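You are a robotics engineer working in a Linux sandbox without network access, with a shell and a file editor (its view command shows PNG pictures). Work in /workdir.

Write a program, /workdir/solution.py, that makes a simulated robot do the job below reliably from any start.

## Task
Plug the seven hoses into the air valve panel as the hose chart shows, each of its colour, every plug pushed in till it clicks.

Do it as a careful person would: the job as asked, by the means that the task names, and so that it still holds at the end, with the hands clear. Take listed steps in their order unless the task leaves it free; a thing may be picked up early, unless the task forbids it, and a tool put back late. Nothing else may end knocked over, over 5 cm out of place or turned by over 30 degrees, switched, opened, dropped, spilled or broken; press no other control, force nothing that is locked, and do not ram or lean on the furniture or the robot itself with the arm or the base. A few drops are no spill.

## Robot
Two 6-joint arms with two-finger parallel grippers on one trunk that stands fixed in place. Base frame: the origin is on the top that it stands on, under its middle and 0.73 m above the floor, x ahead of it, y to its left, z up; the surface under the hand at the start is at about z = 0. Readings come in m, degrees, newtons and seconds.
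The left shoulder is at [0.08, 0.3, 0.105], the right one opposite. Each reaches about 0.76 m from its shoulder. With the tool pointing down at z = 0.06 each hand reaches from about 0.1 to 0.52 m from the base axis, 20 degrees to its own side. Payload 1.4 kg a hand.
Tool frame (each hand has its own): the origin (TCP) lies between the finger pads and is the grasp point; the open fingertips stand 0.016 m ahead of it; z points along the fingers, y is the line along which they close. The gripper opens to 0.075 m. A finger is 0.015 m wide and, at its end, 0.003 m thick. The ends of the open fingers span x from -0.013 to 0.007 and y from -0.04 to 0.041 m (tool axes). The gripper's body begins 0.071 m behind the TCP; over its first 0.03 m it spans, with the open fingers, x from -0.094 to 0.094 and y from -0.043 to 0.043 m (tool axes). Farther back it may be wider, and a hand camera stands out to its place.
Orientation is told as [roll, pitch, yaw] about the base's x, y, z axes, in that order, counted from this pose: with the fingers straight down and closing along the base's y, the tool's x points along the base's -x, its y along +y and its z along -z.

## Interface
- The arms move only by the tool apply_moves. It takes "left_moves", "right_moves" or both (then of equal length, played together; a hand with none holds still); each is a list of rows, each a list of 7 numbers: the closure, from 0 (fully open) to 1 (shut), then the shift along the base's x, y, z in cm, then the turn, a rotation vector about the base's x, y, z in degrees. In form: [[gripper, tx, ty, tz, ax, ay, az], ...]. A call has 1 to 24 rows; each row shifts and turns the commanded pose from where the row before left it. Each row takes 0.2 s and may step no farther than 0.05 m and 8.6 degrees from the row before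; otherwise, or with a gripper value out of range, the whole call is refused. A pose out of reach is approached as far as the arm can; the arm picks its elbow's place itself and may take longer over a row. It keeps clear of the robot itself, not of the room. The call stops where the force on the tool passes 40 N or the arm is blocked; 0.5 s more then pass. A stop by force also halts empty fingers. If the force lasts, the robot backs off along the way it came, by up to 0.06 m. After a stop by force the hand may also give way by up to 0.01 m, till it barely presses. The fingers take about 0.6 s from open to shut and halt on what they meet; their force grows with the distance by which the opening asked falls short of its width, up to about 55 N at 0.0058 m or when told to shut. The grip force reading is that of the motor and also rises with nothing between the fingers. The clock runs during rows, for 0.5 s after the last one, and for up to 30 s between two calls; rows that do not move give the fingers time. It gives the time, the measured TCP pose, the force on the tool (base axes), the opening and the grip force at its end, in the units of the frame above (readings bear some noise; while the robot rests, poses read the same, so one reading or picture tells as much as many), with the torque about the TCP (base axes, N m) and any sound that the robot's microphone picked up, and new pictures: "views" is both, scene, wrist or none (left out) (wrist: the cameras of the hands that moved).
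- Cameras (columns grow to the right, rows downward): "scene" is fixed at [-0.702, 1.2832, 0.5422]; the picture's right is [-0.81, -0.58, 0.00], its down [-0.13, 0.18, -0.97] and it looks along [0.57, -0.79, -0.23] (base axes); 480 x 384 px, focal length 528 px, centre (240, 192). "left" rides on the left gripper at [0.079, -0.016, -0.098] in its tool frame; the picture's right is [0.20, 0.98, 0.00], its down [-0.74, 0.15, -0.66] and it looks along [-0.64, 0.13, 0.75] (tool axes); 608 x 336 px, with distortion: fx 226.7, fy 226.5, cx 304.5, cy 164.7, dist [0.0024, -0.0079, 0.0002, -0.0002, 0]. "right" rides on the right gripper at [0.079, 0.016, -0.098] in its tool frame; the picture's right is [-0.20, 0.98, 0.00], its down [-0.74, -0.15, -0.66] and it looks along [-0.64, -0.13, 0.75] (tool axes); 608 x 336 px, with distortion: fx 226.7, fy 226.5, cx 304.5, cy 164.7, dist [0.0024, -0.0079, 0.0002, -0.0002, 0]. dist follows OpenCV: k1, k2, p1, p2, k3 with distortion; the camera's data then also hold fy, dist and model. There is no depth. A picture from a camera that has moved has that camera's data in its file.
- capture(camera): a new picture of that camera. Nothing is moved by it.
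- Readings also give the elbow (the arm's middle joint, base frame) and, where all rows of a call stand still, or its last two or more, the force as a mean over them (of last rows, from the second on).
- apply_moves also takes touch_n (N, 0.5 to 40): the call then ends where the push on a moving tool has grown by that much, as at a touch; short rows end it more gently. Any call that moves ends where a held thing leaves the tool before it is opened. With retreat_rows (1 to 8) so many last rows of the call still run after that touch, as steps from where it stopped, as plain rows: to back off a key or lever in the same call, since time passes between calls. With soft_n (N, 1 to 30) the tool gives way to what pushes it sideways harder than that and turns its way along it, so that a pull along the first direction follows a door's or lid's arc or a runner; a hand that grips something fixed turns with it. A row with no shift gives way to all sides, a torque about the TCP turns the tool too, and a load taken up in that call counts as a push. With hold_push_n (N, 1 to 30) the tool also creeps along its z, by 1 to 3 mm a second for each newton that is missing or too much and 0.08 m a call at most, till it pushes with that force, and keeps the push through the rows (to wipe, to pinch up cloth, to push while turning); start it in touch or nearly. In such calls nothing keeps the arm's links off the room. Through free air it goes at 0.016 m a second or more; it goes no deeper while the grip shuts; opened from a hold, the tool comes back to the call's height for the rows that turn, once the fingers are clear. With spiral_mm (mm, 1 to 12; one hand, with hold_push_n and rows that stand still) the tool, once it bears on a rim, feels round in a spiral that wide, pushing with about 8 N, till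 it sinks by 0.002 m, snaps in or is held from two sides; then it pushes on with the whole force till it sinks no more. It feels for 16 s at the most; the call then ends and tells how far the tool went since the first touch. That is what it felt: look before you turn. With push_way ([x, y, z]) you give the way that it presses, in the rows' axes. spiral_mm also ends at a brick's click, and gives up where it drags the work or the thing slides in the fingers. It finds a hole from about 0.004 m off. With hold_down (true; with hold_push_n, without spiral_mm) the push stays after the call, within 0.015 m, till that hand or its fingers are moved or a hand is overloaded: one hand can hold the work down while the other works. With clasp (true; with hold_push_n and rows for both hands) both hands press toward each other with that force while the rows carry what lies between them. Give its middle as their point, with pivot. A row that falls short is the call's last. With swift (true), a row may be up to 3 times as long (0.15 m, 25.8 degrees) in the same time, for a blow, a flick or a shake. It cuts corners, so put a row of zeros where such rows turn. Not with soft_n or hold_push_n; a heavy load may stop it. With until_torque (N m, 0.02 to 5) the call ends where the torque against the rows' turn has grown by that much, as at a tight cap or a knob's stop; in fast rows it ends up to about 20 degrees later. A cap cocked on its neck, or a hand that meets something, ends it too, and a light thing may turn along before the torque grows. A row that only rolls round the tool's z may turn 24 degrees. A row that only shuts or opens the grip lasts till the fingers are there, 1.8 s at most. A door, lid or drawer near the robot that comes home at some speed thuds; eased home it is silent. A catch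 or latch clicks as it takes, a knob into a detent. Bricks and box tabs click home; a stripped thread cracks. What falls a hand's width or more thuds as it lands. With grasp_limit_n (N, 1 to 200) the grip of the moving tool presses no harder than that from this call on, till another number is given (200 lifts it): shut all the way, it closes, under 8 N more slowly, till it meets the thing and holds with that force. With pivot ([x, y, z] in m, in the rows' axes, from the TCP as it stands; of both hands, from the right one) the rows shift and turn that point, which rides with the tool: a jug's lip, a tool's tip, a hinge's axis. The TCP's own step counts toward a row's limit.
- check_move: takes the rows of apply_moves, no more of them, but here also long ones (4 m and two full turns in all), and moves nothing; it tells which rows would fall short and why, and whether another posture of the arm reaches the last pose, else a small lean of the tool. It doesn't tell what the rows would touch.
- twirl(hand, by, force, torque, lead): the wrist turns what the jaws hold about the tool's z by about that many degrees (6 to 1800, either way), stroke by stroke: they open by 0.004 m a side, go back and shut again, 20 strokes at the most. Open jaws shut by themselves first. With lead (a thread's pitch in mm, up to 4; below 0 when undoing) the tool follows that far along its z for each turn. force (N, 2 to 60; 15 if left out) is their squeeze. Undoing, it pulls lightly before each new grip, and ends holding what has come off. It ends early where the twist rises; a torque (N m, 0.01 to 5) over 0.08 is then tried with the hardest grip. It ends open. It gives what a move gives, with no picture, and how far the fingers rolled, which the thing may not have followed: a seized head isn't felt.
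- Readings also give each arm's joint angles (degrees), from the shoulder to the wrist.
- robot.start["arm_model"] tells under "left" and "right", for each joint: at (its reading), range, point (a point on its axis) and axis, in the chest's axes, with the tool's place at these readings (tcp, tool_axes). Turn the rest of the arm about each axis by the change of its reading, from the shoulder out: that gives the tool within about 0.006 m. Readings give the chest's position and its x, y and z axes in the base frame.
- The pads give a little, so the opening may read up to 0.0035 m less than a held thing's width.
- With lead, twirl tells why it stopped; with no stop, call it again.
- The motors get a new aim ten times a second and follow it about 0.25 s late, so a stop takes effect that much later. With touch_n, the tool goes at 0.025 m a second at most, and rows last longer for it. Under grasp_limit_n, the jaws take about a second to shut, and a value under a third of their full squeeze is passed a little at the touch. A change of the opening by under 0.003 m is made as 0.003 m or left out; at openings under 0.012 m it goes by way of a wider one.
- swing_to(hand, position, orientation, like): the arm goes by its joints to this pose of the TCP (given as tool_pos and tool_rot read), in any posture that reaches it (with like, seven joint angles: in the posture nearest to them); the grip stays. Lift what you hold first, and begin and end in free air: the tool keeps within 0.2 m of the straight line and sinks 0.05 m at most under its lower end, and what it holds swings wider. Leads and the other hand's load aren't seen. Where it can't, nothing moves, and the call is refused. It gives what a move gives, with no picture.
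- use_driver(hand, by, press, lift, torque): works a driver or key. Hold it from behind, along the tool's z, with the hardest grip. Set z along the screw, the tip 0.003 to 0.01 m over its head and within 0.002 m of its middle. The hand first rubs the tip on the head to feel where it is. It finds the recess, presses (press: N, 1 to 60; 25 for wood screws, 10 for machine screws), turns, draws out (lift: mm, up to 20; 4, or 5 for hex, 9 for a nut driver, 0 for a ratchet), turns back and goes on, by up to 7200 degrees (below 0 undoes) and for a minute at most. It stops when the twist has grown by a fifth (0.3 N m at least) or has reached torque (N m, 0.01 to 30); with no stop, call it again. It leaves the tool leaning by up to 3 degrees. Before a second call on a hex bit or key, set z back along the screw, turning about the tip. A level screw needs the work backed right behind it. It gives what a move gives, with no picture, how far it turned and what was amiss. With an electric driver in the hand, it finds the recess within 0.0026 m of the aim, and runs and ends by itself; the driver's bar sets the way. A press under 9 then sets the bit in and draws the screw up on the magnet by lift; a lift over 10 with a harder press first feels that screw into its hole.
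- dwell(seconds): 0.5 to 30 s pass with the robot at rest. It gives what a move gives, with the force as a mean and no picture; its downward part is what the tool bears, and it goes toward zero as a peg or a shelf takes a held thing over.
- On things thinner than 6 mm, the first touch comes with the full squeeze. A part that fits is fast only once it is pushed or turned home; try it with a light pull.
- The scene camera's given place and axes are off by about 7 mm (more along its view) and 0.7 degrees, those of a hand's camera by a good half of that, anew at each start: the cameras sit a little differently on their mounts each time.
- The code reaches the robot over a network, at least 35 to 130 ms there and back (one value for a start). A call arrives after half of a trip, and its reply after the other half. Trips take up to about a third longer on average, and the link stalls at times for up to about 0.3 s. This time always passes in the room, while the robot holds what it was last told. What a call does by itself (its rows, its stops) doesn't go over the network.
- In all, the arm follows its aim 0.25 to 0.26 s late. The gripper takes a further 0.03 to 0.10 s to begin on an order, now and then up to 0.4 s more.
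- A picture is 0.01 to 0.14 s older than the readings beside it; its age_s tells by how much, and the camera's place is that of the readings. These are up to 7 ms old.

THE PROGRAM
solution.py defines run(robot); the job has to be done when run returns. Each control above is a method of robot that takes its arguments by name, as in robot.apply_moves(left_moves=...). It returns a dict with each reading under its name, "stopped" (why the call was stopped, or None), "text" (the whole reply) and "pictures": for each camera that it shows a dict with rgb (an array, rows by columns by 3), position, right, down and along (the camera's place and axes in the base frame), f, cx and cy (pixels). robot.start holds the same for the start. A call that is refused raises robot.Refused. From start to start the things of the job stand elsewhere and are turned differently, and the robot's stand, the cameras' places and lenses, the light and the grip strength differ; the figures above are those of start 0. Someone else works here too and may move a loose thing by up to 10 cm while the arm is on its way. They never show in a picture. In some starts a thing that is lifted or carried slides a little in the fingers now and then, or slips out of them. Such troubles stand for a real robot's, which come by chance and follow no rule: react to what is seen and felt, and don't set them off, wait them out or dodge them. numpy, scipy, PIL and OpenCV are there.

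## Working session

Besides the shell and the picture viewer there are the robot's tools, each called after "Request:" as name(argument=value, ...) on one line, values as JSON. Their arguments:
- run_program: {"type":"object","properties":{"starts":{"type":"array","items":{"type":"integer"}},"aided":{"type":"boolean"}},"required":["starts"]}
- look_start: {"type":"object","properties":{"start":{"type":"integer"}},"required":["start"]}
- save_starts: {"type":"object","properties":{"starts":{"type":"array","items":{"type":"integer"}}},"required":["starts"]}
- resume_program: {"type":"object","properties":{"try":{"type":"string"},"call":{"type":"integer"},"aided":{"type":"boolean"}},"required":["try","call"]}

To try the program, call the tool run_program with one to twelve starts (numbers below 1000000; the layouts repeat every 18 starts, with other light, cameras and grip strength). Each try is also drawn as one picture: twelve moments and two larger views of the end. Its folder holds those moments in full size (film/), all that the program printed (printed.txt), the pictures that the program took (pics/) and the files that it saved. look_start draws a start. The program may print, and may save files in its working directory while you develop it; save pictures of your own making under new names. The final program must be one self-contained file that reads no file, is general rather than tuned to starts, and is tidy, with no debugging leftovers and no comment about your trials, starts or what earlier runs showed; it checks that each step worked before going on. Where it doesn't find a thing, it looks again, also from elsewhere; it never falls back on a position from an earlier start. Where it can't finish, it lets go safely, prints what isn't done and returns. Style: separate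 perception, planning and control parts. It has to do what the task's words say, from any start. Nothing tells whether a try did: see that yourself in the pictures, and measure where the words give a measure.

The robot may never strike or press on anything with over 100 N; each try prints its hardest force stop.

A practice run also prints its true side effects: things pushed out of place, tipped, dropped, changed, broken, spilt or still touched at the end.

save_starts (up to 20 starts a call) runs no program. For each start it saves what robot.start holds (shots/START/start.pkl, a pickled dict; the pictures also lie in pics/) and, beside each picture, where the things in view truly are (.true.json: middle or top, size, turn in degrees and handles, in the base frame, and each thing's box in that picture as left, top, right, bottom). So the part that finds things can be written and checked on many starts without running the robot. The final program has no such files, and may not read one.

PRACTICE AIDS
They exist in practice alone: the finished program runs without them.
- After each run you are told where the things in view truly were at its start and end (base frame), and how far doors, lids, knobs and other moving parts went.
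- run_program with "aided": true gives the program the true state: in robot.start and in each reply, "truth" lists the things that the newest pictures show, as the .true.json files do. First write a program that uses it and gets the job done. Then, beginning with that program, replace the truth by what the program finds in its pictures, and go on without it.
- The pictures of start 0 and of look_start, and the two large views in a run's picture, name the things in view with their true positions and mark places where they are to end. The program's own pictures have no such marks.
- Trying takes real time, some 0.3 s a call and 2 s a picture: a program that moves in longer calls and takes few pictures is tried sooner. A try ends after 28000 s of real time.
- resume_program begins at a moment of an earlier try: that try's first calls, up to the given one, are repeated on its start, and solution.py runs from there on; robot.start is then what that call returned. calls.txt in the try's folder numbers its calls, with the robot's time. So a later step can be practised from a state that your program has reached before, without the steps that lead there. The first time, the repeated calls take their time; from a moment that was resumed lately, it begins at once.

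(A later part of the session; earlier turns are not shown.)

```bash
cd /workdir; cat src/d_plug.py
```

```text
# ======================================================================================
# Perception: plugs and hoses
# ======================================================================================

def plug_pose(centre, axis):
    """A plug's frame: z from the hose towards the stem, x as far up as it can be."""
    z = unit(np.asarray(axis, float))
    y = unit(np.cross(z, UP if abs(z[2]) < 0.95 else [1.0, 0.0, 0.0]))
    return Pose(np.asarray(centre, float), np.column_stack([np.cross(y, z), y, z]))


def plug_outline(view, pose):
    """Points (in the plug's frame) on the outline of its coloured part, with tangents and normals."""
    corners = np.vstack([OCTAGON * radius + UP * z for radius, z in BODY_RINGS])
    pixels = view.project(pose.apply(corners))
    hull = cv2.convexHull(pixels.astype(np.float32), returnPoints=False)[:, 0]
    points, tangents = [], []
    for a, b in zip(hull, np.roll(hull, -1)):
        count = int(np.linalg.norm(corners[b] - corners[a]) / 0.0018 + 0.5)
        points += [corners[a] + (corners[b] - corners[a]) * (k + 0.5) / count for k in range(count)]
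        tangents += [unit(corners[b] - corners[a])] * count
    points, tangents = np.reshape(points, (-1, 3)), np.reshape(tangents, (-1, 3))
    eye = pose.local(view.pose.p)
    aside = unit(np.cross(UP, eye))
    front = points[:, 2] > 0
    clear = np.abs(points @ aside) > np.where(front, (STEM_RADIUS + 0.0006) * (eye[2] > -0.2 * np.linalg.norm(eye)),
                                              CONE_RADII[0] + 0.0006)
    points, tangents = points[clear], tangents[clear]
    outward = points.copy()
    if abs(unit(eye)[2]) < 0.6:
        for sign in (-1, 1):
            root, end = sign * aside * CONE_RADII[0] - UP * BODY_HALF, sign * aside * CONE_RADII[1] + UP * CONE_END
            cone = root + np.outer((0.5, 0.65, 0.8), end - root)
            points, tangents = np.vstack([points, cone]), np.vstack([tangents, [unit(end - root)] * 3])
            outward = np.vstack([outward, [sign * aside] * 3])
    return points, tangents, outward


def colour_midpoints(view, pixels, normals):
    """How far along each normal the colour is half way between those on both sides of an edge."""
    steps = np.arange(-2, 2.01, 0.5)
    line = (pixels[:, None] + steps[:, None] * normals[:, None]).astype(np.float32)
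    profile = cv2.remap(view.rgb, line[..., 0], line[..., 1], cv2.INTER_LINEAR,
                        borderMode=cv2.BORDER_REPLICATE).astype(float)
    across = profile[:, -1] - profile[:, 0]
    share = ((profile - profile[:, :1]) * across[:, None]).sum(2) / ((across ** 2).sum(1)[:, None] + 1)
    return np.clip(2.25 - 0.5 * np.clip(share, 0, 1).sum(1), -1, 1)


def body_marks(view, colour, pose):
    """The outline of the coloured part, its inward directions, and the image that rises that way."""
    points, tangents, outward = plug_outline(view, pose)
    return points, tangents, -outward, view.colours[COLOURS.index(colour)], 0.1


def rim_marks(view, colour, pose):
    """The same for the rim where the light face towards the camera meets the shaded rear."""
    near = math.copysign(RIM_RADIUS, pose.local(view.pose.p)[1])
    points = grid(np.linspace(-0.0016, 0.0016, 5), [near], [-BODY_HALF])
    return points, np.tile([1.0, 0.0, 0.0], (5, 1)), np.tile(UP, (5, 1)), np.log(view.grey + 5), 0.05


def stem_marks(view, colour, pose):
    """The same for the end of the bare stem, against whatever lies behind it."""
    near = math.copysign(1.0, pose.local(view.pose.p)[1])
    outward = np.array([heading(near * a) for a in np.radians((0, 20, 45, 70, 90, 110, 135, 160, 180))])
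    points = STEM_RADIUS * outward + UP * (STEM_END - STEM_BEVEL)
    x, y = np.clip(np.rint(view.project(pose.apply(points[4] * (0, 0.5, 1)))), 0, view.size - 1).astype(int)
    unlike = np.linalg.norm(view.rgb.astype(np.float32) - view.rgb[y, x], axis=2) / (view.grey[y, x] + 40)
    return points, np.cross(UP, outward), outward, cv2.GaussianBlur(unlike, (0, 0), 0.5), 0.15


def fit_plug(views, colour, guess, spread, reaches=(4, 3, 2, 2), kinds=(body_marks,)):
    """Fits the plug's edges to one or more views.

    spread is the guess's standard error in the plug's own frame: a shift, then a turn. A seventh
    unknown lets the outline swell, as it does in a blurred picture. Returns the pose and the share
    of its edges that were met.
    """
    prior, x = np.diag(1 / np.r_[spread, 0.3] ** 2), np.zeros(7)
    for reach in reaches:
        pose, marks, count = guess @ Pose(x[:3], turn(x[3:6])), [], 0
        for view, kind in itertools.product(views, kinds):
            points, tangents, rising, image, least = kind(view, colour, pose)
            keep = view.shows(pose.apply(points))
            if keep.any():
                pixels, normals = edge_normals(view, pose.apply(points[keep]), tangents[keep] @ pose.R.T,
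                                               rising[keep] @ pose.R.T)
                offsets, rise = find_edges(image, pixels, normals, reach)
                if kind is not rim_marks:
                    offsets += colour_midpoints(view, pixels + offsets[:, None] * normals, normals)
                found = rise > least
                marks.append((view, points[keep][found], (pixels + offsets[:, None] * normals)[found], normals[found],
                              kind is body_marks))
                count += keep.sum()
        if sum(len(mark[1]) for mark in marks) < 8:
            return guess, 0.0

        def residual(t):
            moved = guess @ Pose(t[:3], turn(t[3:6]))
            return np.concatenate([((view.project(moved.apply(points)) - targets) * normals).sum(1) + swells * t[6]
                                   for view, points, targets, normals, swells in marks])

        x, _, errors = robust_step(residual, x, prior, 0.5 * reach + 0.2, 0.5)
    return guess @ Pose(x[:3], turn(x[3:6])), float((np.abs(errors) < 0.7).sum() / max(count, 20))


@dataclass(eq=False)
class Plug:
    colour: str
    pose: Pose
    score: float = 1.0

    @property
    def axis(self):
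        return self.pose.R[:, 2]

    @property
    def rear(self):
        return self.pose.apply(UP * CONE_END)

    @property
    def lies_flat(self):
        return self.pose.p[2] < 0.011 and abs(self.axis[2]) < 0.25


def fullness(view, colour, points, radius):
    """The mean colour in a square of this half-size around each point."""
    table = cv2.integral(view.colours[COLOURS.index(colour)])
    pixels, half = view.project(points) + 0.5, radius * view.focal[0] / np.maximum(view.depth(points), 0.02)
    return sum(sx * sy * map_coordinates(table, [pixels[:, 1] + sy * half, pixels[:, 0] + sx * half],
                                         order=1, mode="nearest")
               for sx in (-1, 1) for sy in (-1, 1)) / (2 * half) ** 2


# Places along and beside a plug's axis, with the weight of the colour there.
PLUG_PATTERN = np.array([(z, s, 1.0) for z in (-10, -5, 0, 5, 10) for s in (-4.5, 0, 4.5)]
                        + [(z, 0, 1.5) for z in (-15, -19, -23, -27)]
                        + [(z, s, -1.0) for z in (-10, -5, 0, 5, 10) for s in (-9.5, 9.5)]
                        + [(z, s, -1.0) for z in (-20, -25) for s in (-7.5, 7.5)]
                        + [(z, s, -1.2) for z in (15.5, 19) for s in (-4, 0, 4)]) * [MM, MM, 1]


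def plug_scores(views, colour, centres, axes):
    """How well a plug at each centre (rows) and along each axis (columns) suits the views; at most 1."""
    along, beside, weight = PLUG_PATTERN.T
    signed = np.array([np.maximum(weight, 0), np.maximum(-weight, 0)]).T
    coloured, seen = 0.0, 0.0
    for view in views:
        ray = unit(centres - view.pose.p)[:, None]
        aside = np.cross(axes, ray)
        slant = np.abs((axes * ray).sum(2)) / np.maximum(np.linalg.norm(aside, axis=2), 0.3)
        reach = along + (along > BODY_HALF) * BODY_FLAT * slant[..., None]
        points = (centres[:, None, None] + reach[..., None] * axes[:, None]
                  + beside[:, None] * unit(aside)[:, :, None])
        shown = view.shows(points)
        coloured = coloured + (view.sample(view.colours[COLOURS.index(colour)], points) * shown) @ signed
        seen = seen + shown @ signed
    share = coloured / np.maximum(seen, 0.75 * min(len(views), 2) * signed.sum(0))
    return share[..., 0] - coloured[..., 1] / np.maximum(seen[..., 1], 1)


def pick_plugs(views, colour, centres, axes, spread):
    """The plugs among these centres and axes, best first."""
    if not len(centres):
        return []
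    plugs = []
    scores = np.vstack([plug_scores(views, colour, centres[k:k + 200], axes) for k in range(0, len(centres), 200)])
    while scores.max() > 0.6:
        row, column = np.unravel_index(scores.argmax(), scores.shape)
        pose, share = fit_plug(views, colour, plug_pose(centres[row], axes[column]), spread)
        if share > 0.45:
            plugs.append(Plug(colour, pose, (share + scores.max()) / 2))
        gap = centres - centres[row]
        gap -= np.clip(gap @ axes[column], -0.015, 0.015)[:, None] * axes[column]
        scores[np.linalg.norm(gap, axis=1) < (0.009 if share > 0.45 else 0.004)] = 0
    return plugs


def shows_well(view, points):
    """Which points the view shows near and steeply enough to find a plug there."""
    rays = points - view.pose.p
    return view.shows(points) & (np.linalg.norm(rays, axis=-1) < np.minimum(0.42, -2.4 * rays[..., 2]))


def plug_coloured(view, colour, points):
    """Which points lie, in this view, on something of this colour that is as thick as a plug."""
    thick = view.sample(view.colours[COLOURS.index(colour)], points) > 0.5
    thick[thick] = fullness(view, colour, points[thick], 0.004) > 0.75
    return thick


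def find_lying_plugs(view, colour, allowed):
    """Plugs that lie on the table, from one view; allowed(points) tells where they can be."""
    view, offsets = view.of(colour), np.arange(-0.38, 0.38, 0.002)
    centres = grid(view.pose.p[0] + offsets, view.pose.p[1] + offsets, [BODY_FLAT])
    centres = centres[shows_well(view, centres)]
    centres = centres[plug_coloured(view, colour, centres)]
    axes = np.array([heading(a) for a in np.radians(np.arange(0, 360, 12))])
    return pick_plugs([view], colour, centres[allowed(centres)], axes, (0.0005, 0.003, 0.003, 0.15, 0.02, 0.4))


def find_plugs(views, colour, allowed, middle, radius):
    """Plugs in any posture around a point, from several views."""
    views, offsets = [view.of(colour) for view in views], np.arange(-radius, radius, 0.003)
    centres = grid(middle[0] + offsets, middle[1] + offsets, np.arange(0.006, 0.1, 0.003))
    for_it, against = np.zeros((2, len(centres)), int)
    for view in views:
        shown, thick = view.shows(centres), plug_coloured(view, colour, centres)
        for_it, against = for_it + (shown & thick), against + (shown & ~thick)
        keep = against <= len(views) // 4
        centres, for_it, against = centres[keep], for_it[keep], against[keep]
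    centres = centres[for_it >= 2 + against]
    centres = centres[allowed(centres)]
    count = np.arange(130) + 0.5
    rise, around = 1.6 * count / len(count) - 1, 2.39996 * count
    axes = np.c_[np.sqrt(1 - rise ** 2) * np.cos(around), np.sqrt(1 - rise ** 2) * np.sin(around), rise]
    return pick_plugs(views, colour, centres[::len(centres) // 1200 + 1], axes, (0.003,) * 3 + (0.25, 0.25, 0.4))


def plug_hints(views, colour, allowed, middle, radius):
    """Places on the table that have the colour and thickness of a plug in at least half of the views of them."""
    offsets = np.arange(-radius, radius, 0.004)
    places = grid(middle[0] + offsets, middle[1] + offsets, [0.01])
    shown = np.array([view.of(colour).shows(places) for view in views])
    thick = (shown & [plug_coloured(view, colour, places) for view in views]).sum(0)
    places = places[(thick > 0) & (2 * thick >= shown.sum(0))]
    return places[allowed(places)]


def refind_plug(view, plug):
    """The plug near where it was and at the same height, from one view; or None."""
    view, offsets = view.of(plug.colour), np.arange(-0.026, 0.027, 0.002)
    centres = plug.pose.p + grid(offsets, offsets, [0.0])
    centres = centres[view.shows(centres)]
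    tips = grid(*[(-0.25, 0.0, 0.25)] * 2, [0.0]) * (not plug.lies_flat)
    axes = np.unique(unit(np.vstack([tips + turn(UP * yaw) @ plug.axis for yaw in (-0.4, -0.2, 0.0, 0.2, 0.4)])), axis=0)
    level = np.sqrt(1 - (UP @ plug_pose(plug.pose.p, plug.axis).R) ** 2 + 1e-9)
    spread = np.r_[0.0005 + 0.003 * level, 0.15, 0.02 if plug.lies_flat else 0.1, 0.4]
    found = pick_plugs([view], plug.colour, centres[plug_coloured(view, plug.colour, centres)], axes, spread)
    return min(found, key=lambda other: np.linalg.norm(other.pose.p - plug.pose.p), default=None)


def joined(view, colour, a, b):
    """Whether one unbroken patch of this colour reaches from one point to the other."""
    ends = np.array([a, b])
    mask = cv2.dilate((view.colours[COLOURS.index(colour)] > 0.3).astype(np.uint8), np.ones((3, 3), np.uint8))
    pixels = np.rint(view.project(ends)).astype(int)
    if (pixels < 0).any() or (pixels >= view.size).any():
        return False
    first, second = cv2.connectedComponents(mask)[1][pixels[:, 1], pixels[:, 0]]
    return bool(first == second > 0)


def spin_frame(axis, closing):
    """A plug's axes with z along its axis and x as near to the fingers' closing line as can be."""
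    z = unit(axis)
    x = unit(closing - z * (closing @ z))
    return np.column_stack([x, skew(z) @ x, z])


def holding(angle, along):
    """A plug in the tool frame, held at a place on its axis and turned from the tool's x towards its z."""
    axis = np.array([math.cos(angle), 0.0, math.sin(angle)])
    return Pose(PAD - along * axis, spin_frame(axis, np.array([0.0, 1.0, 0.0])))


def hold_angle(held):
    return (math.atan2(held.R[2, 2], held.R[0, 2]) + math.pi / 2) % (2 * math.pi) - math.pi / 2


def hold_place(held):
    return held.local(PAD)[2]


def swivelled(held, angle):
    """The held plug after it has turned between the pads to this angle."""
    pivot, R = held.apply(UP * hold_place(held)), turn([0, hold_angle(held) - angle, 0])
    return Pose(pivot + R @ (held.p - pivot), R @ held.R)


def tool_for(centre, axis, closing, held):
    return Pose(centre, spin_frame(axis, closing)) @ held.inverse()


def covered(view, pose, *parts):
    """The rows and columns of the pixels that these parts of a plug cover, as far as they are not hidden."""
    mask = np.zeros(view.grey.shape, np.uint8)
    for rings in parts:
        pixels = view.project(pose.apply(np.vstack([OCTAGON * radius + UP * z for radius, z in rings])))
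        cv2.fillConvexPoly(mask, cv2.convexHull(np.rint(16 * pixels).astype(np.int32)), 1, shift=4)
    x, y, width, height = cv2.boundingRect(mask)
    rows, columns = np.nonzero(mask[y:y + height, x:x + width] & (view.horizon[y:y + height, x:x + width] > 0))
    return rows + y, columns + x


def coverage(view, colour, pose):
    """How many pixels within the outline of the plug's body have its colour, and how many have not."""
    coloured = view.colours[COLOURS.index(colour)][covered(view, pose, BODY_RINGS)]
    return coloured.sum(), (1 - coloured).sum()


def plug_share(view, colour, pose):
    """The share of a plug's outline at this pose that has its colour, or None if the view cannot tell."""
    view = view.of(colour)
    if not view.shows(pose.apply(np.outer((-0.008, 0.0, 0.008), UP))).all():
        return None
    hits, misses = coverage(view, colour, pose)
    return float(hits / (hits + misses)) if hits + misses > 80 else None


def hose_on_collar(view, mouth, plug):
    """The level direction in which to push a hose off this socket's collar, or None if there is none on it.

    plug is the pose of the plug that is held over the socket.
    """
    offsets = grid(*[np.arange(-12, 13) * MM] * 2, [0.0])
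    places, tint = mouth + offsets + UP * HOSE_RADIUS, view.colours.max(0)
    tint[covered(view, plug, [(BODY_FLAT + 0.002, z) for z in (BODY_HALF + 0.001, CONE_END)])] = 0
    offsets = offsets[view.shows(places) & (view.sample(tint, places) > 0.6)]
    if (np.linalg.norm(offsets, axis=1) < 0.0065).sum() < 5:
        return None
    across = np.r_[np.linalg.eigh(np.cov(offsets[:, :2].T))[1][:, 0], 0.0]
    return across * math.copysign(1.0, across @ offsets.mean(0))


def slid_to(view, held, miss):
    """The held plug, moved along the camera's line of sight until miss(plug) is zero."""
    step = MM * unit(held.apply(UP * BODY_HALF) - view.pose.p)
    return held.shifted(step * miss(held) / (miss(held) - miss(held.shifted(step))))


def off_pads(held):
    """How far the plug's axis passes from the middle of the pads."""
    return held.local(PAD)[1]


def tilt_evidence(view, colour, held):
    """How well the rear rim, the cone's end and the stem's tip are seen where this pose puts them."""
    near = math.copysign(1.0, held.local(view.pose.p)[1])

    def rises(radius, places):
        points = held.apply(grid((-0.0013, 0.0, 0.0013), [near * radius], places))
        light = [np.log(view.sample(view.grey, points + way * 0.0008 * held.R[:, 2]) + 5) for way in (-1, 1)]
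        return np.tanh((light[1] - light[0]).reshape(3, -1).mean(0) / 0.2)

    face = np.abs(rises(BODY_FLAT, np.arange(-0.009, 0.004, 0.001))).max()
    return (rises(RIM_RADIUS, [-BODY_HALF])[0] - 0.8 * face + 0.3 * abs(rises(CONE_RADII[1], [CONE_END])[0])
            + 0.4 * abs(rises(STEM_RADIUS, [STEM_END - STEM_BEVEL])[0]))


def best_hold(view, colour, expected, angles):
    """The hold at one of these angles whose outline suits the view best: its score, itself and its coloured share.

    Dark pixels, as in the shade of the fingers, count little against it.
    """
    tint, best = np.minimum(1, view.colours[COLOURS.index(colour)] / 0.6), (-np.inf, None, 0.0)
    unlike = (1 - tint) * (0.25 + 0.75 * np.clip((view.grey - 40) / 60, 0.25, 1))
    for angle, aside, along in grid(angles, (-3, 0, 3), np.arange(-8, 9, 2)):
        guess = swivelled(expected, angle) @ Pose(np.array([0.0, aside, along]) * MM, np.eye(3))
        body = covered(view, guess, BODY_RINGS, CONE_RINGS)
        hits, misses = tint[body].sum(), unlike[body].sum()
        stem = tint[covered(view, guess, BODY_RINGS, CONE_RINGS, STEM_RINGS)].sum() - hits
        score = hits - 2 * misses - 1.5 * stem - 8 * (along / 3) ** 2 - 50 * (aside / 3) ** 2
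        best = max(best, (score, guess, hits / (hits + misses + 20)), key=lambda option: option[0])
    return best


def points_back(view, colour, expected):
    """Whether the held plug's stem points away from the camera's side of the hand instead of along the fingers."""
    back, ahead = (best_hold(view.of(colour), colour, expected, np.radians(np.arange(*span, 7)))[0]
                   for span in ((150, 200), (46, 112)))
    return back > ahead + 45


def is_upright(held):
    return UPRIGHT[0] < hold_angle(held) < UPRIGHT[1]


def fit_held_plug(view, colour, expected, miss):
    """The plug between the fingers, from a view posed in the tool frame, and whether it was seen clearly.

    One view does not tell how far away the plug is; miss(plug) is zero where that is right. The angle
    can only be measured on a plug that is near upright. Returns None for the plug if it is not there.
    """
    view, best = view.of(colour), (-np.inf, None, 0.0)
    if not UPRIGHT[0] - 0.2 < hold_angle(expected) < UPRIGHT[1] + 0.1:
        _, held, share = best_hold(view, colour, expected, [hold_angle(expected)])
        return held if share > 0.6 else None, False
    for angle, along in grid(np.arange(-0.6, 0.61, 0.1), np.arange(-8, 9) * MM):
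        guess = swivelled(expected, hold_angle(expected) + angle) @ Pose(UP * along, np.eye(3))
        hits, misses = coverage(view, colour, guess)
        score = hits - 1.5 * misses - 25 * (abs(angle) > 0.05) - 100 * abs(angle) - 8 * (along / 0.003) ** 2
        if score > best[0]:
            best = (score, guess, hits / (hits + misses + 20))
    _, held, share = best
    if share < 0.6:
        return None, False
    if not is_upright(held):
        return held, False
    held, _ = fit_plug([view], colour, held, (0.0005, 0.002, 0.002, 0.01, 0.01, 0.03), (4, 3, 2))
    edge = held.apply([0.0, math.copysign(BODY_FLAT, held.local(view.pose.p)[1]), BODY_RINGS[1][1]])
    tilts = [Pose(edge + R @ (held.p - edge), R @ held.R) for R in map(turn, grid([0], np.arange(-0.5, 0.5, 0.015), [0]))]
    tilts = [slid_to(view, tilt, miss) for tilt in tilts]
    scores = [tilt_evidence(view, colour, tilt) - ((hold_angle(tilt) - hold_angle(expected)) / 0.6) ** 2
              for tilt in tilts]
    held = tilts[np.argmax(scores)]
    for _ in range(2):
        held, share = fit_plug([view], colour, held, (0.0006, 0.0005, 0.001, 0.03, 0.015, 0.1), (2,),
                               (body_marks, rim_marks, stem_marks))
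        held = slid_to(view, held, miss)
    return held, bool(max(scores) > 0.5 and share > 0.62)
```

```bash
cd /workdir; cat dev/st2.py; python3 dev/st2.py runs/033_start38 runs/033_start46 runs/033_start52 runs/033_start36 | cut -c1-200; grep -n "held up" runs/033*/printed.txt; cat dev/trace.py
```

```text
import re,sys
for run in sys.argv[1:]:
    L=[l for l in open(f'/workdir/runs/{run}/dev.txt').read().split('\n') if 'look moved' not in l and 'travel ->' not in l and 'changed by as' not in l and 'tool chan' not in l]; print(run)
    out=None
    for i,l in enumerate(L):
        g=re.search(r'insert (\d+) \[',l)
        if g:
            if out: print(out)
            out=' %s s%s:'%(l.split()[0],g[1])
        if out is None: continue
        g=re.search(r'dip after (\d+) nudges from \[([^]]*)\] to \[([^]]*)\] tilt.*F \[([^]]*)\]',l)
        if g:
            z=float(g[3].split()[2]); F=float(g[4].split()[2])
            out+=' %s%.1f'%('G' if 'see_pressed' in L[i+1] else '',z)+('(%.0f)'%F if 'see_pressed' in L[i+1] else '')
        g=re.search(r'press -> \(([^,]*), ([^)]*)\) tip \[([^]]*)\].*F \[([^]]*)\]',l)
        if g: out+=' P%s:%.1f(%.0f)'%(g[2],float(g[3].split()[2]),float(g[4].split()[2]))
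        if 'snap' in l: out+=' SNAP'
        if 'STOP' in l: out+=' STOP'
        if 'UNCLEAR' in l: out+=' u'
        if 'TROUBLE' in l: out+=' !!'
    print(out)
runs/033_start36/printed.txt:5:Hose 11-13: the left arm was held up; trying again.
runs/033_start36/printed.txt:7:Hose 1-4: the right arm was held up; trying again.
runs/033_start38/printed.txt:4:Hose 12-14: the left arm was held up; trying again.
runs/033_start38/printed.txt:9:Hose 12-14: the left arm was held up; trying again.
runs/033_start46/printed.txt:13:Hose 11-13: the right arm was held up; trying again.
runs/033_start52/printed.txt:2:Hose 11-13: the left arm was held up; trying again.
runs/033_start52/printed.txt:5:Hose 11-13: the left arm was held up; trying again.
runs/033_start52/printed.txt:6:Hose 11-13: the left arm was held up; trying again.


# ---------------- dev harness ----------------
import pickle, time, traceback, os, sys, types
np.set_printoptions(suppress=True, precision=1, linewidth=220)
SPY=None; T0=time.time(); DEPTH=[0]; D=math.degrees
def log(*a):
    with open('dev.txt','a') as f: print('[%d]'%(SPY.n if SPY else 0)+' '*DEPTH[0],*a,file=f)
class Spy:
    def __init__(s,robot,n0=0):
        s.r=robot; s.start=robot.start; s.Refused=robot.Refused; s.n=n0; s.truth=[]; s.t=0; s.pics=0; s.last=None
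    def __getattr__(s,name):
        if name.startswith('__'): raise AttributeError(name)
        f=getattr(s.r,name)
        def g(**k):
            try: r=f(**k)
            except s.Refused as e: log('REFUSED',e); raise
            s.n+=1; s.t=r.get('time_s',s.t)
            if name=='capture': s.truth=r.get('truth',[]); s.pics+=1; cv2.imwrite('p%04d_%s.jpg'%(s.n,k['camera']),r["pictures"][k["camera"]]['rgb'][...,2::-1],[1,92])
            if r.get('stopped'): log('STOP',r['stopped'][:70])
            for l in r['text'].split('\n'):
                if not l.startswith(('left_','right_','time_s','chest','stopped','left joints','right joints')) and 'stops so far' not in l and name!='capture' and l.strip(): log('>',l[:200])
            return r
        return g
    def __reduce__(s): return (dict,())
def hs(h): return 'none' if h is None else 'p%s phi %.0f along %.1f'%(h.p*1000,D(hold_angle(h)),hold_place(h)*1000)
def ps(p): return 'none' if p is None else '%s %s ax%s sc %.2f'%(p.colour,(p.pose.p*1000).round(),(p.axis*10),p.score)
def near_truth(colour,x):
    P=[t for t in SPY.truth if t['name']==colour+' hose plug']
    if not P: return None
    return min(P,key=lambda t:np.linalg.norm(np.array(t['centre'])-x))
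def ts(colour,pose):
    x=pose.apply(UP*0.0031); t=near_truth(colour,x)
    return '' if t is None else '| truth d%s tilt %s (est %.0f)'%(((np.array(t['centre'])-x)*1000).round(),t['tilt'],D(math.acos(min(1,abs(pose.R[2,2])))))
def wrap(owner,name,before=None,after=None):
    f=owner[name] if isinstance(owner,dict) else getattr(owner,name)
    def g(*a,**k):
        if before: log(name,before(*a,**k))
        DEPTH[0]+=1; t=time.time()
        try: r=f(*a,**k)
        except Trouble as e:
            if not hasattr(e,'said'): e.said=1; log('TROUBLE',name,e)
            raise
        finally: DEPTH[0]-=1
        if after: log(name,'->',after(r,*a,**k),'(%.1fs)'%(time.time()-t) if time.time()-t>1.5 else '')
        return r
    if isinstance(owner,dict): owner[name]=g
    else: setattr(owner,name,g)
def tl(T): return '%s h %.0f lean %.0f'%((T.p*1000).round(),D(math.atan2(-T.R[0,1],T.R[1,1])),D(math.acos(min(1,-T.R[2,2]))))
def tipof(h,i): return ((h.arm.tool@h.held).apply(UP*STEM_END)-h.world.mouth(i.socket))*1000
def save_ck(job,*a):
    JOB[0]=job; vp={s:h.viewpoints for s,h in job.hands.items()}
    for h in job.hands.values(): h.viewpoints=None; h.arm.reply=None
    pickle.dump(job,open('ck_%d.pkl'%SPY.n,'wb'))
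    if not os.path.exists('lens.pkl'): pickle.dump({s:v.lens for s,v in vp.items()},open('lens.pkl','wb'))
    for s,h in job.hands.items(): h.viewpoints=vp[s]
    return '==== %s sim %.0f real %.0f pics %d'%(a,SPY.t,time.time()-T0,SPY.pics)
G=globals()
_fhp=fit_held_plug
def fit_held_plug(view,colour,expected,miss):
    h=JOB[0].hands[JOB[0].active]; v=copy.copy(view); v.grey=v.colours=None; v.horizon=v.horizon>0
    with open('held.pkl','ab') as f: pickle.dump((SPY.n,h.side,v,colour,expected,h.arm.tool,SPY.truth,h.arm.width),f)
    r=_fhp(view,colour,expected,miss)
    if not r[1] and abs(hold_angle(expected)-1.45)<0.5: log('UNCLEAR',hs(r[0]))
    return r
JOB=[None]
wrap(Job,'plug_in',save_ck)
wrap(Job,'find_panel',None,lambda r,j:'%d views %s'%(len(r),j.calibration.state[:3]*1000))
wrap(Job,'survey',None,lambda r,j,*a,**k:'%s dot %s'%([len(j.world.loose(c)) for c in COLOURS],j.world.dot is not None))
wrap(Job,'scan',None,lambda r,j,c,*a,**k:ps(r)+(ts(c,r.pose) if r else ''))
wrap(G,'find_plugs',None,lambda r,v,*a:'%d views: '%len(v)+'; '.join(ps(p) for p in r))
wrap(Hand,'take',lambda h,g,t:'%s %s | %s | tool %s'%(g.side,ps(g.plug),hs(g.held),tl(g.tool)),lambda r,h,*a:'%s w %.1f'%(hs(h.held),h.arm.width*1000))
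wrap(Hand,'unplug',lambda h,g,n,t:'%s from %d | %s | tool %s'%(g.side,n,hs(g.held),tl(g.tool)),lambda r,h,*a:'%s w %.1f'%(hs(h.held),h.arm.width*1000))
wrap(Job,'inspect',lambda j:'',lambda r,j:sorted(j.world.seated))
wrap(G,'plug_share',None,lambda r,v,c,p:'%s %s %s'%(c,(p.p*1000).round(),r))
_hrun=Hand.run
def _hr(h,path,**o):
    try: _hrun(h,path,**o)
    except Trouble:
        log('HELD UP q',h.arm.q,'goal',path[-1],'from',path[0],len(path),repr(h.arm.reply['text'][:900])); raise
Hand.run=_hr
wrap(Hand,'find_again',None,lambda r,h,g,drop=0:'%s %s drop %.1f err %s %s'%(r,ps(g.plug),drop*1000,(g.tool.p-h.arm.tool.p)*1000,ts(g.plug.colour,g.plug.pose)))
wrap(Hand,'measure_held',None,lambda r,h,*a:'%s w %.1f %s'%(hs(h.held),h.arm.width*1000,ts(h.grasp.plug.colour,h.arm.tool@h.held)))
wrap(Hand,'stand_up',lambda h,s,t:'%s sense %d slope %.0f end %.0f'%((s.spot[:2]*1000).round(),s.sense,D(s.slope),D(s.angle)))
wrap(Hand,'insert',lambda h,i,t:'%d %s land %s'%(i.socket,tl(i.tool(h.world,h.held)),None if i.landing is None else (i.landing*1000).round()),lambda r,*a:r)
def tl2(h): return np.degrees((h.arm.tool@h.held).R[:2,2])
INS=[None]
_ins=Hand.insert
def _i2(h,i,t): INS[0]=i; return _ins(h,i,t)
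Hand.insert=_i2
wrap(Hand,'press',None,lambda r,h,e,s,*a:'%s tip %s tilt %s F %s w %.1f'%(s[-1][:2],tipof(h,INS[0]),tl2(h),h.arm.force,h.arm.width*1000))
NN=[0]
_nd=Arm.nudge
def _n2(a,p,t):
    NN[0]+=1; q,l,T=a.q,a.lead,a.tool; _nd(a,p,t)
    with open('nudge.pkl','ab') as f: pickle.dump((SPY.n,a.side,q,l,a.goal,a.lead,a.q,t,a.tool.apply(T.local(p))-p),f)
Arm.nudge=_n2
def _dp(h,*d):
    a=tipof(h,INS[0]); r=_dip(h,*d); log('dip after %d nudges from %s to %s tilt %s F %s'%(NN[0],a,tipof(h,INS[0]),tl2(h),h.arm.force)); NN[0]=0; return r
_dip=Hand.dip; Hand.dip=_dp
def _sp(r,h):
    d=h.arm.tool.twist_to(r[1]); x=h.held.apply(UP*STEM_END)
    with open('flex.pkl','ab') as f: pickle.dump((h.side,h.arm.q,h.arm.tool,r[1],x,h.arm.force,h.arm.goal,h.arm.load,h.arm.lead),f)
    return 'flex %s rot %s F %s'%((r[1].apply(x)-h.tip)*1000,np.degrees(d[3:]),h.arm.force)
wrap(Hand,'see_pressed',None,_sp)
_look=Hand.look
def look(h):
    x=np.array([0,0,0.045]); a=h.arm.tool.apply(x); v=_look(h); d=(h.arm.tool.apply(x)-a)*1000
    if h.held is not None: log('look moved',d)
    return v
Hand.look=look
wrap(Hand,'put_down',lambda h,T,t:'none' if T is None else tl(T))
wrap(Hand,'travel',None,lambda r,h,T,*a,**k:'%s %s F %s'%(h.side,tl(T),h.arm.force))
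for n in ('run','glide','joints'): wrap(Hand,n)
_run=run
def run(robot):
    global SPY
    m=types.ModuleType('<run_path>'); m.__dict__.update(globals()); sys.modules['<run_path>']=m
    SPY=Spy(robot,RESUME[1] if RESUME else 0)
    try:
        if not RESUME: _run(SPY)
        else:
            job=pickle.load(open('/workdir/runs/%s/ck_%d.pkl'%RESUME,'rb')); job.robot=SPY
            lens=pickle.load(open('/workdir/runs/%s/lens.pkl'%RESUME[0],'rb'))
            for s,h in job.hands.items(): h.arm.__dict__.setdefault('pops',0); h.arm.robot=SPY; h.viewpoints=Viewpoints(job.world,s,lens[s])
            job.prepare=lambda:None
            del job.prepare; Job.prepare=lambda j:None
            job.run(); job.finish()
    except Stop: log('stopped by harness')
    except Exception: log(traceback.format_exc()); print(traceback.format_exc()[-400:])
    log('END sim %.0f real %.0f pics %d'%(SPY.t,time.time()-T0,SPY.pics))
class Stop(BaseException): pass
COUNT=[0]
_plug_in=Job.plug_in
def _limited(*a):
    COUNT[0]+=1
    if COUNT[0]>LIMIT: save_ck(a[0]); raise Stop
    return _plug_in(*a)
Job.plug_in=_limitedTraceback (most recent call last):
  File "/workdir/dev/st2.py", line 3, in <module>
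    L=[l for l in open(f'/workdir/runs/{run}/dev.txt').read().split('\n') if 'look moved' not in l and 'travel ->' not in l and 'changed by as' not in l and 'tool chan' not in l]; print(run)
                  ~~~~^^^^^^^^^^^^^^^^^^^^^^^^^^^^^^^^
FileNotFoundError: [Errno 2] No such file or directory: '/workdir/runs/runs/033_start38/dev.txt'
```

```bash
cd /workdir; cat dev/t26.py dev/lib.py dev/ed.py dev/mk.sh; cat dev/t10.py; ls runs | tail -8
```

```text
exec(open('/workdir/dev/lib.py').read())
import re,os
def replay(run,job,n):
    k=sorted(int(f[1:5]) for f in os.listdir(f'/workdir/runs/{run}') if re.match(r'p\d+_',f)).index(n)
    f=sorted(glob.glob(f'/workdir/runs/{run}/pics/*.json'),key=lambda f:int(f.split('/')[-1].split('_')[0]))[3+k]; side=f.split('_')[-1][:-5]
    pic=json.load(open(f)); pic['rgb']=cv2.imread(f[:-4]+'png')[...,::-1]
    v=View(pic); cal=job.calibration; q=cal.kinematics[side].inverse(v.pose@cal.mounts[side].inverse())
    cal.arm_moved(side,q); v=v.at(cal.mount(side)); return side,q,v
def look(run,job,n,width=0.075):
    side,q,v=replay(run,job,n); cal=job.calibration
    v=v.cut_off(gripper_horizon(v,side,width)); cal.see_panel(side,q,v,tuple(job.world.seated)); return v.at(cal.camera(side,q))
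def ps(p): return 'none' if p is None else '%s ax%s %.2f'%((p.pose.p*1000).round().astype(int),(p.axis*10).round().astype(int),p.score)
if __name__=='__main__':
  for run in sys.argv[1:]:
    L=open(f'/workdir/runs/{run}/dev.txt').read().split('\n'); pics=sorted(int(f[1:5]) for f in os.listdir(f'/workdir/runs/{run}') if re.match(r'p\d+_',f))
    for l in L:
        g=re.match(r"\[(\d+)\] plug_in ==== \((Hose\(.*\)\)), (\w+),",l)
        if g: n0=int(g[1]); hose=eval(g[2])
        g=re.match(r"\[(\d+)\] +scan -> (.*)",l)
        if g:
            job=loadck(f'{run}/ck_{n0}.pkl'); w=job.world
            if not w.ends(hose): continue
            anchor=w.ends(hose)[0]; t=time.time()
            S=PlugSearch(w,hose.colour,w.mouth(anchor),HOSE_LENGTHS[hose.colour]-0.05,job.lost_at,anchor); N=[n for n in pics if n0<n<=int(g[1])]
            for n in N:
                S.add(job.take_in(look(run,job,n)))
                if S.plug is None and len(S.views)>1: print('    hint',len(S.views),len(S.places),(S.places.mean(0)*1000).round())
                if S.sure: break
            if S.sure and len(S.views)==len(N) and np.linalg.norm(S.plug.pose.p*1000-np.array(re.search(r'\[([^]]*)\]',g[2])[1].split(),float))<8: continue
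            ties=[int(joined(v,hose.colour,w.seat(anchor).p,S.plug.pose.p)) for v in S.views] if S.plug else ''
            print(run[-2:],n0,hose.colour[0],'%d/%d'%(len(S.views),len(N)),'sure' if S.sure else 'UNSURE',ps(S.plug),''.join(map(str,ties)),[None if x is None else round(x,1) for v in S.views for x in [plug_share(v,hose.colour,S.plug.pose)]] if S.plug else '','| old',re.sub(r'\s+',' ',re.sub(r'ax\[.*sc|tilt.*|\w+ (?=\[)','',g[2]))[:48],'%.0fs'%(time.time()-t))
import pickle,glob,sys,time,json
exec(''.join(open(f).read() for f in sorted(glob.glob('/workdir/src/[a-z]_*.py'))))
np.set_printoptions(suppress=True,precision=2,linewidth=170)
def rq(r,h): return np.delete(np.array(r[h+'_joint angles']),2)
def rpose(r,h): return Pose(np.array(r[h+'_tool_pos']),Rotation.from_euler('xyz',r[h+'_tool_rot'],degrees=True).as_matrix()@np.diag([-1.,1,-1]))
import types
_m=types.ModuleType('<run_path>'); _m.__dict__.update(globals()); sys.modules['<run_path>']=_m
def loadck(p): return pickle.load(open('/workdir/runs/'+p,'rb'))
def calls(run): return {c[0]:c for c in pickle.load(open(f'/workdir/runs/{run}/calls.pkl','rb'))}
def zoom(view,centre,half,sc,marks=(),flip=True):
    "crop around a 3D point; marks = list of (points3d, bgr)"
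    c=np.rint(view.project(centre)).astype(int); hw,hh=(half,half) if np.isscalar(half) else half
    M=np.array([[sc,0,-(c[0]-hw)*sc+(sc-1)/2],[0,sc,-(c[1]-hh)*sc+(sc-1)/2]],float)
    im=cv2.warpAffine(np.ascontiguousarray(view.rgb[...,::-1]),M,(int(2*hw*sc),int(2*hh*sc)),flags=cv2.INTER_CUBIC)
    for pts,col in marks:
        for p in view.project(np.atleast_2d(pts)):
            q=M@np.r_[p,1]; cv2.circle(im,(int(round(q[0])),int(round(q[1]))),1,col,-1)
    return im[::-1,::-1].copy() if flip else im
def plugpts(view,P):
    pts=plug_outline(view,P)[0]
    ring=np.array([heading(a) for a in np.arange(12)*np.pi/6])*STEM_RADIUS+UP*STEM_END
    return P.apply(np.vstack([pts,ring]))
def held_at(p,phi):
    a=np.array([math.cos(phi),0,math.sin(phi)]); y=np.array([0,1.,0]); return Pose(np.array(p,float),np.column_stack([np.cross(y,a),y,a]))
def survey(s):
    st,o=pickle.load(open(glob.glob(f'/workdir/runs/0[12][019]_start{s}/survey.pkl')[0],'rb'))
    kin={h:Kinematics(h,st['arm_model'][h],st['chest position']) for h in SIDES}
    mounts={h:read_pose(st,h).inverse()@View(st['pictures'][h]).pose for h in SIDES}
    cal=Calibration(kin,mounts)
    for h in SIDES: assert cal.see_fingers(h,View(st['pictures'][h]),0.075)
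    V=[];T={}
    for h,q,w,pic,tr in o:
        v=View(pic); v=v.cut_off(gripper_horizon(v.at(cal.mount(h)),h,w)); V.append((h,q,v))
        for t in tr: T[(t['name'],tuple(np.round(t['centre'],2)))]=t
    return st,cal,V,list(T.values())
def calibrated(s):
    st,cal,V,T=survey(s); cal.state,cal.covariance,cal.last_q=pickle.load(open('/workdir/dev/cals.pkl','rb'))[s]
    W=[]
    for h,q,v in V:
        cal.arm_moved(h,q); cal.see_panel(h,q,v,()); W.append(v.at(cal.camera(h,q)))
    return st,cal,W,T
def loadall(f):
    out=[]
    with open(f,'rb') as h:
        while True:
            try: out.append(pickle.load(h))
            except EOFError: return out
def revive(v):
    w=View(dict(rgb=v.rgb,right=v.pose.R[:,0],down=v.pose.R[:,1],along=v.pose.R[:,2],position=v.pose.p,f=v.focal[0],fy=v.focal[1],cx=v.centre[0],cy=v.centre[1],dist=v.dist))
    return w.cut_off(np.where(v.horizon,np.inf,0)) if v.horizon.dtype==bool else w.cut_off(v.horizon)
def sub(p,*pairs):
    s=open(p).read()
    for a,b in zip(pairs[::2],pairs[1::2]):
        assert s.count(a)==1,(p,a,s.count(a)); s=s.replace(a,b)
    open(p,'w').write(s)
def between(p,a,b,new):
    s=open(p).read(); i=s.index(a); j=s.index(b,i) if b else len(s); open(p,'w').write(s[:i]+new+s[j:])
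A,B,C,Dd,E_,F,G,H,I=['/workdir/src/'+n+'.py' for n in 'a_model b_geometry c_track d_plug e_world f_plan g_arm h_hand i_job'.split()]
#!/bin/bash
# mk.sh LIMIT [run call] : build solution.py with the tracer
cd /workdir; cat src/*.py dev/trace.py > solution.py
if [ -n "$2" ]; then echo "LIMIT=$1; RESUME=('$2',$3)" >> solution.py; else echo "LIMIT=$1; RESUME=None" >> solution.py; fi
python3 -c "import ast;ast.parse(open('/workdir/solution.py').read())"; python3 -m pyflakes src/../solution.py 2>/dev/null | grep undefined
exit 0
exec(open('dev/lib.py').read())
PL=pickle.load(open('dev/plugs.pkl','rb'))
D=math.degrees
def step(w,hose,plugs,sockets,anchor,tag):
    cal=w.calibration; t=time.time(); P=Planner(w,hose)
    cost,g=P.grasp(plugs,None)
    if g is None: print('   ',tag,hose,'NONE',[p.pose.p.round(2) for p in plugs]); return
    o=w.partner(g.plug); w.forget(g.plug,o); P=Planner(w,hose)
    q=cal.joints(g.side,g.tool); c2,sw=P.swivel(g.side,g.held,g.outlet,q); c3,ins=P.insertion(g.side,g.held,g.outlet,q); held=g.held; ws=''
    if c2<c3:
        tool,held,tip=sw.pose(w,g.held,1.0); c3,ins=P.insertion(g.side,held,g.outlet,cal.joints(g.side,tool))
        ws='| wall %s %.0f>%.0f'%((sw.spot[:2]*1000).round(),D(sw.slope),D(sw.angle))
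        if anchor: ws+=' sl %.0f %.0f'%(1000*w.held_slack(anchor,*sw.pose(w,g.held,0)[:2],g.outlet),1000*w.held_slack(anchor,tool,held,g.outlet))
    if ins is None: print('   ',tag,hose,'NOINS'); return
    if V or cost>(6.5 if anchor else 10): print('   ',tag,hose.colour[0],'%.1f'%cost,g.side[0],'phi %.0f'%(D(hold_angle(g.held))),ws,'| ins',ins.socket,'%.1f'%c3,'h %.0f'%(D(math.atan2(ins.closing[1],ins.closing[0]))-90),('land %s'%(None if ins.landing is None else (cal.panel.local(ins.landing)[:2]*1000).round())) if not anchor else 'sl %.0f'%(1000*w.held_slack(anchor,ins.tool(w,held),held,g.outlet)),'%.1fs'%(time.time()-t))
    w.seated[ins.socket]=hose
    return ins
V=sys.argv[1]=='v'
for s in map(int,sys.argv[2:]):
    st,cal,W,T=calibrated(s); w=World(cal)
    dots=[d for v in W for d in find_chart_dots(v,cal.panel)]
    w.dot=np.median(dots,0) if dots else None
    w.plugs=[Plug(c,Pose(p,R)) for c,p,R in PL[s]]
    print('==',s,cal.panel.p,len(dots),w.dot,len(w.plugs),len(w.pairs()))
    job=Job.__new__(Job); job.world=w
    for hose in CHART:
        ins=step(w,hose,w.loose(hose.colour),0,None,'1')
        if ins is not None and ins.landing is not None:
            way=unit((ins.landing-w.mouth(ins.socket))*(1,1,0))
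            step(w,hose,[Plug(hose.colour,plug_pose(ins.landing,way-0.25*UP))],[n for n in hose.sockets if n not in w.seated],ins.socket,'2')
            if ins.socket not in hose.sockets and len(w.ends(hose))==2:
                del w.seated[ins.socket]
                step(w,hose,[Plug(hose.colour,w.seat(ins.socket))],[n for n in hose.sockets if n not in w.seated],w.ends(hose)[0],'3')
        for n in w.ends(hose): del w.seated[n]
        for n in hose.sockets: w.seated[n]=hose
031_start16
031_start2
031_start5
032_start10
033_start36
033_start38
033_start46
033_start52
```

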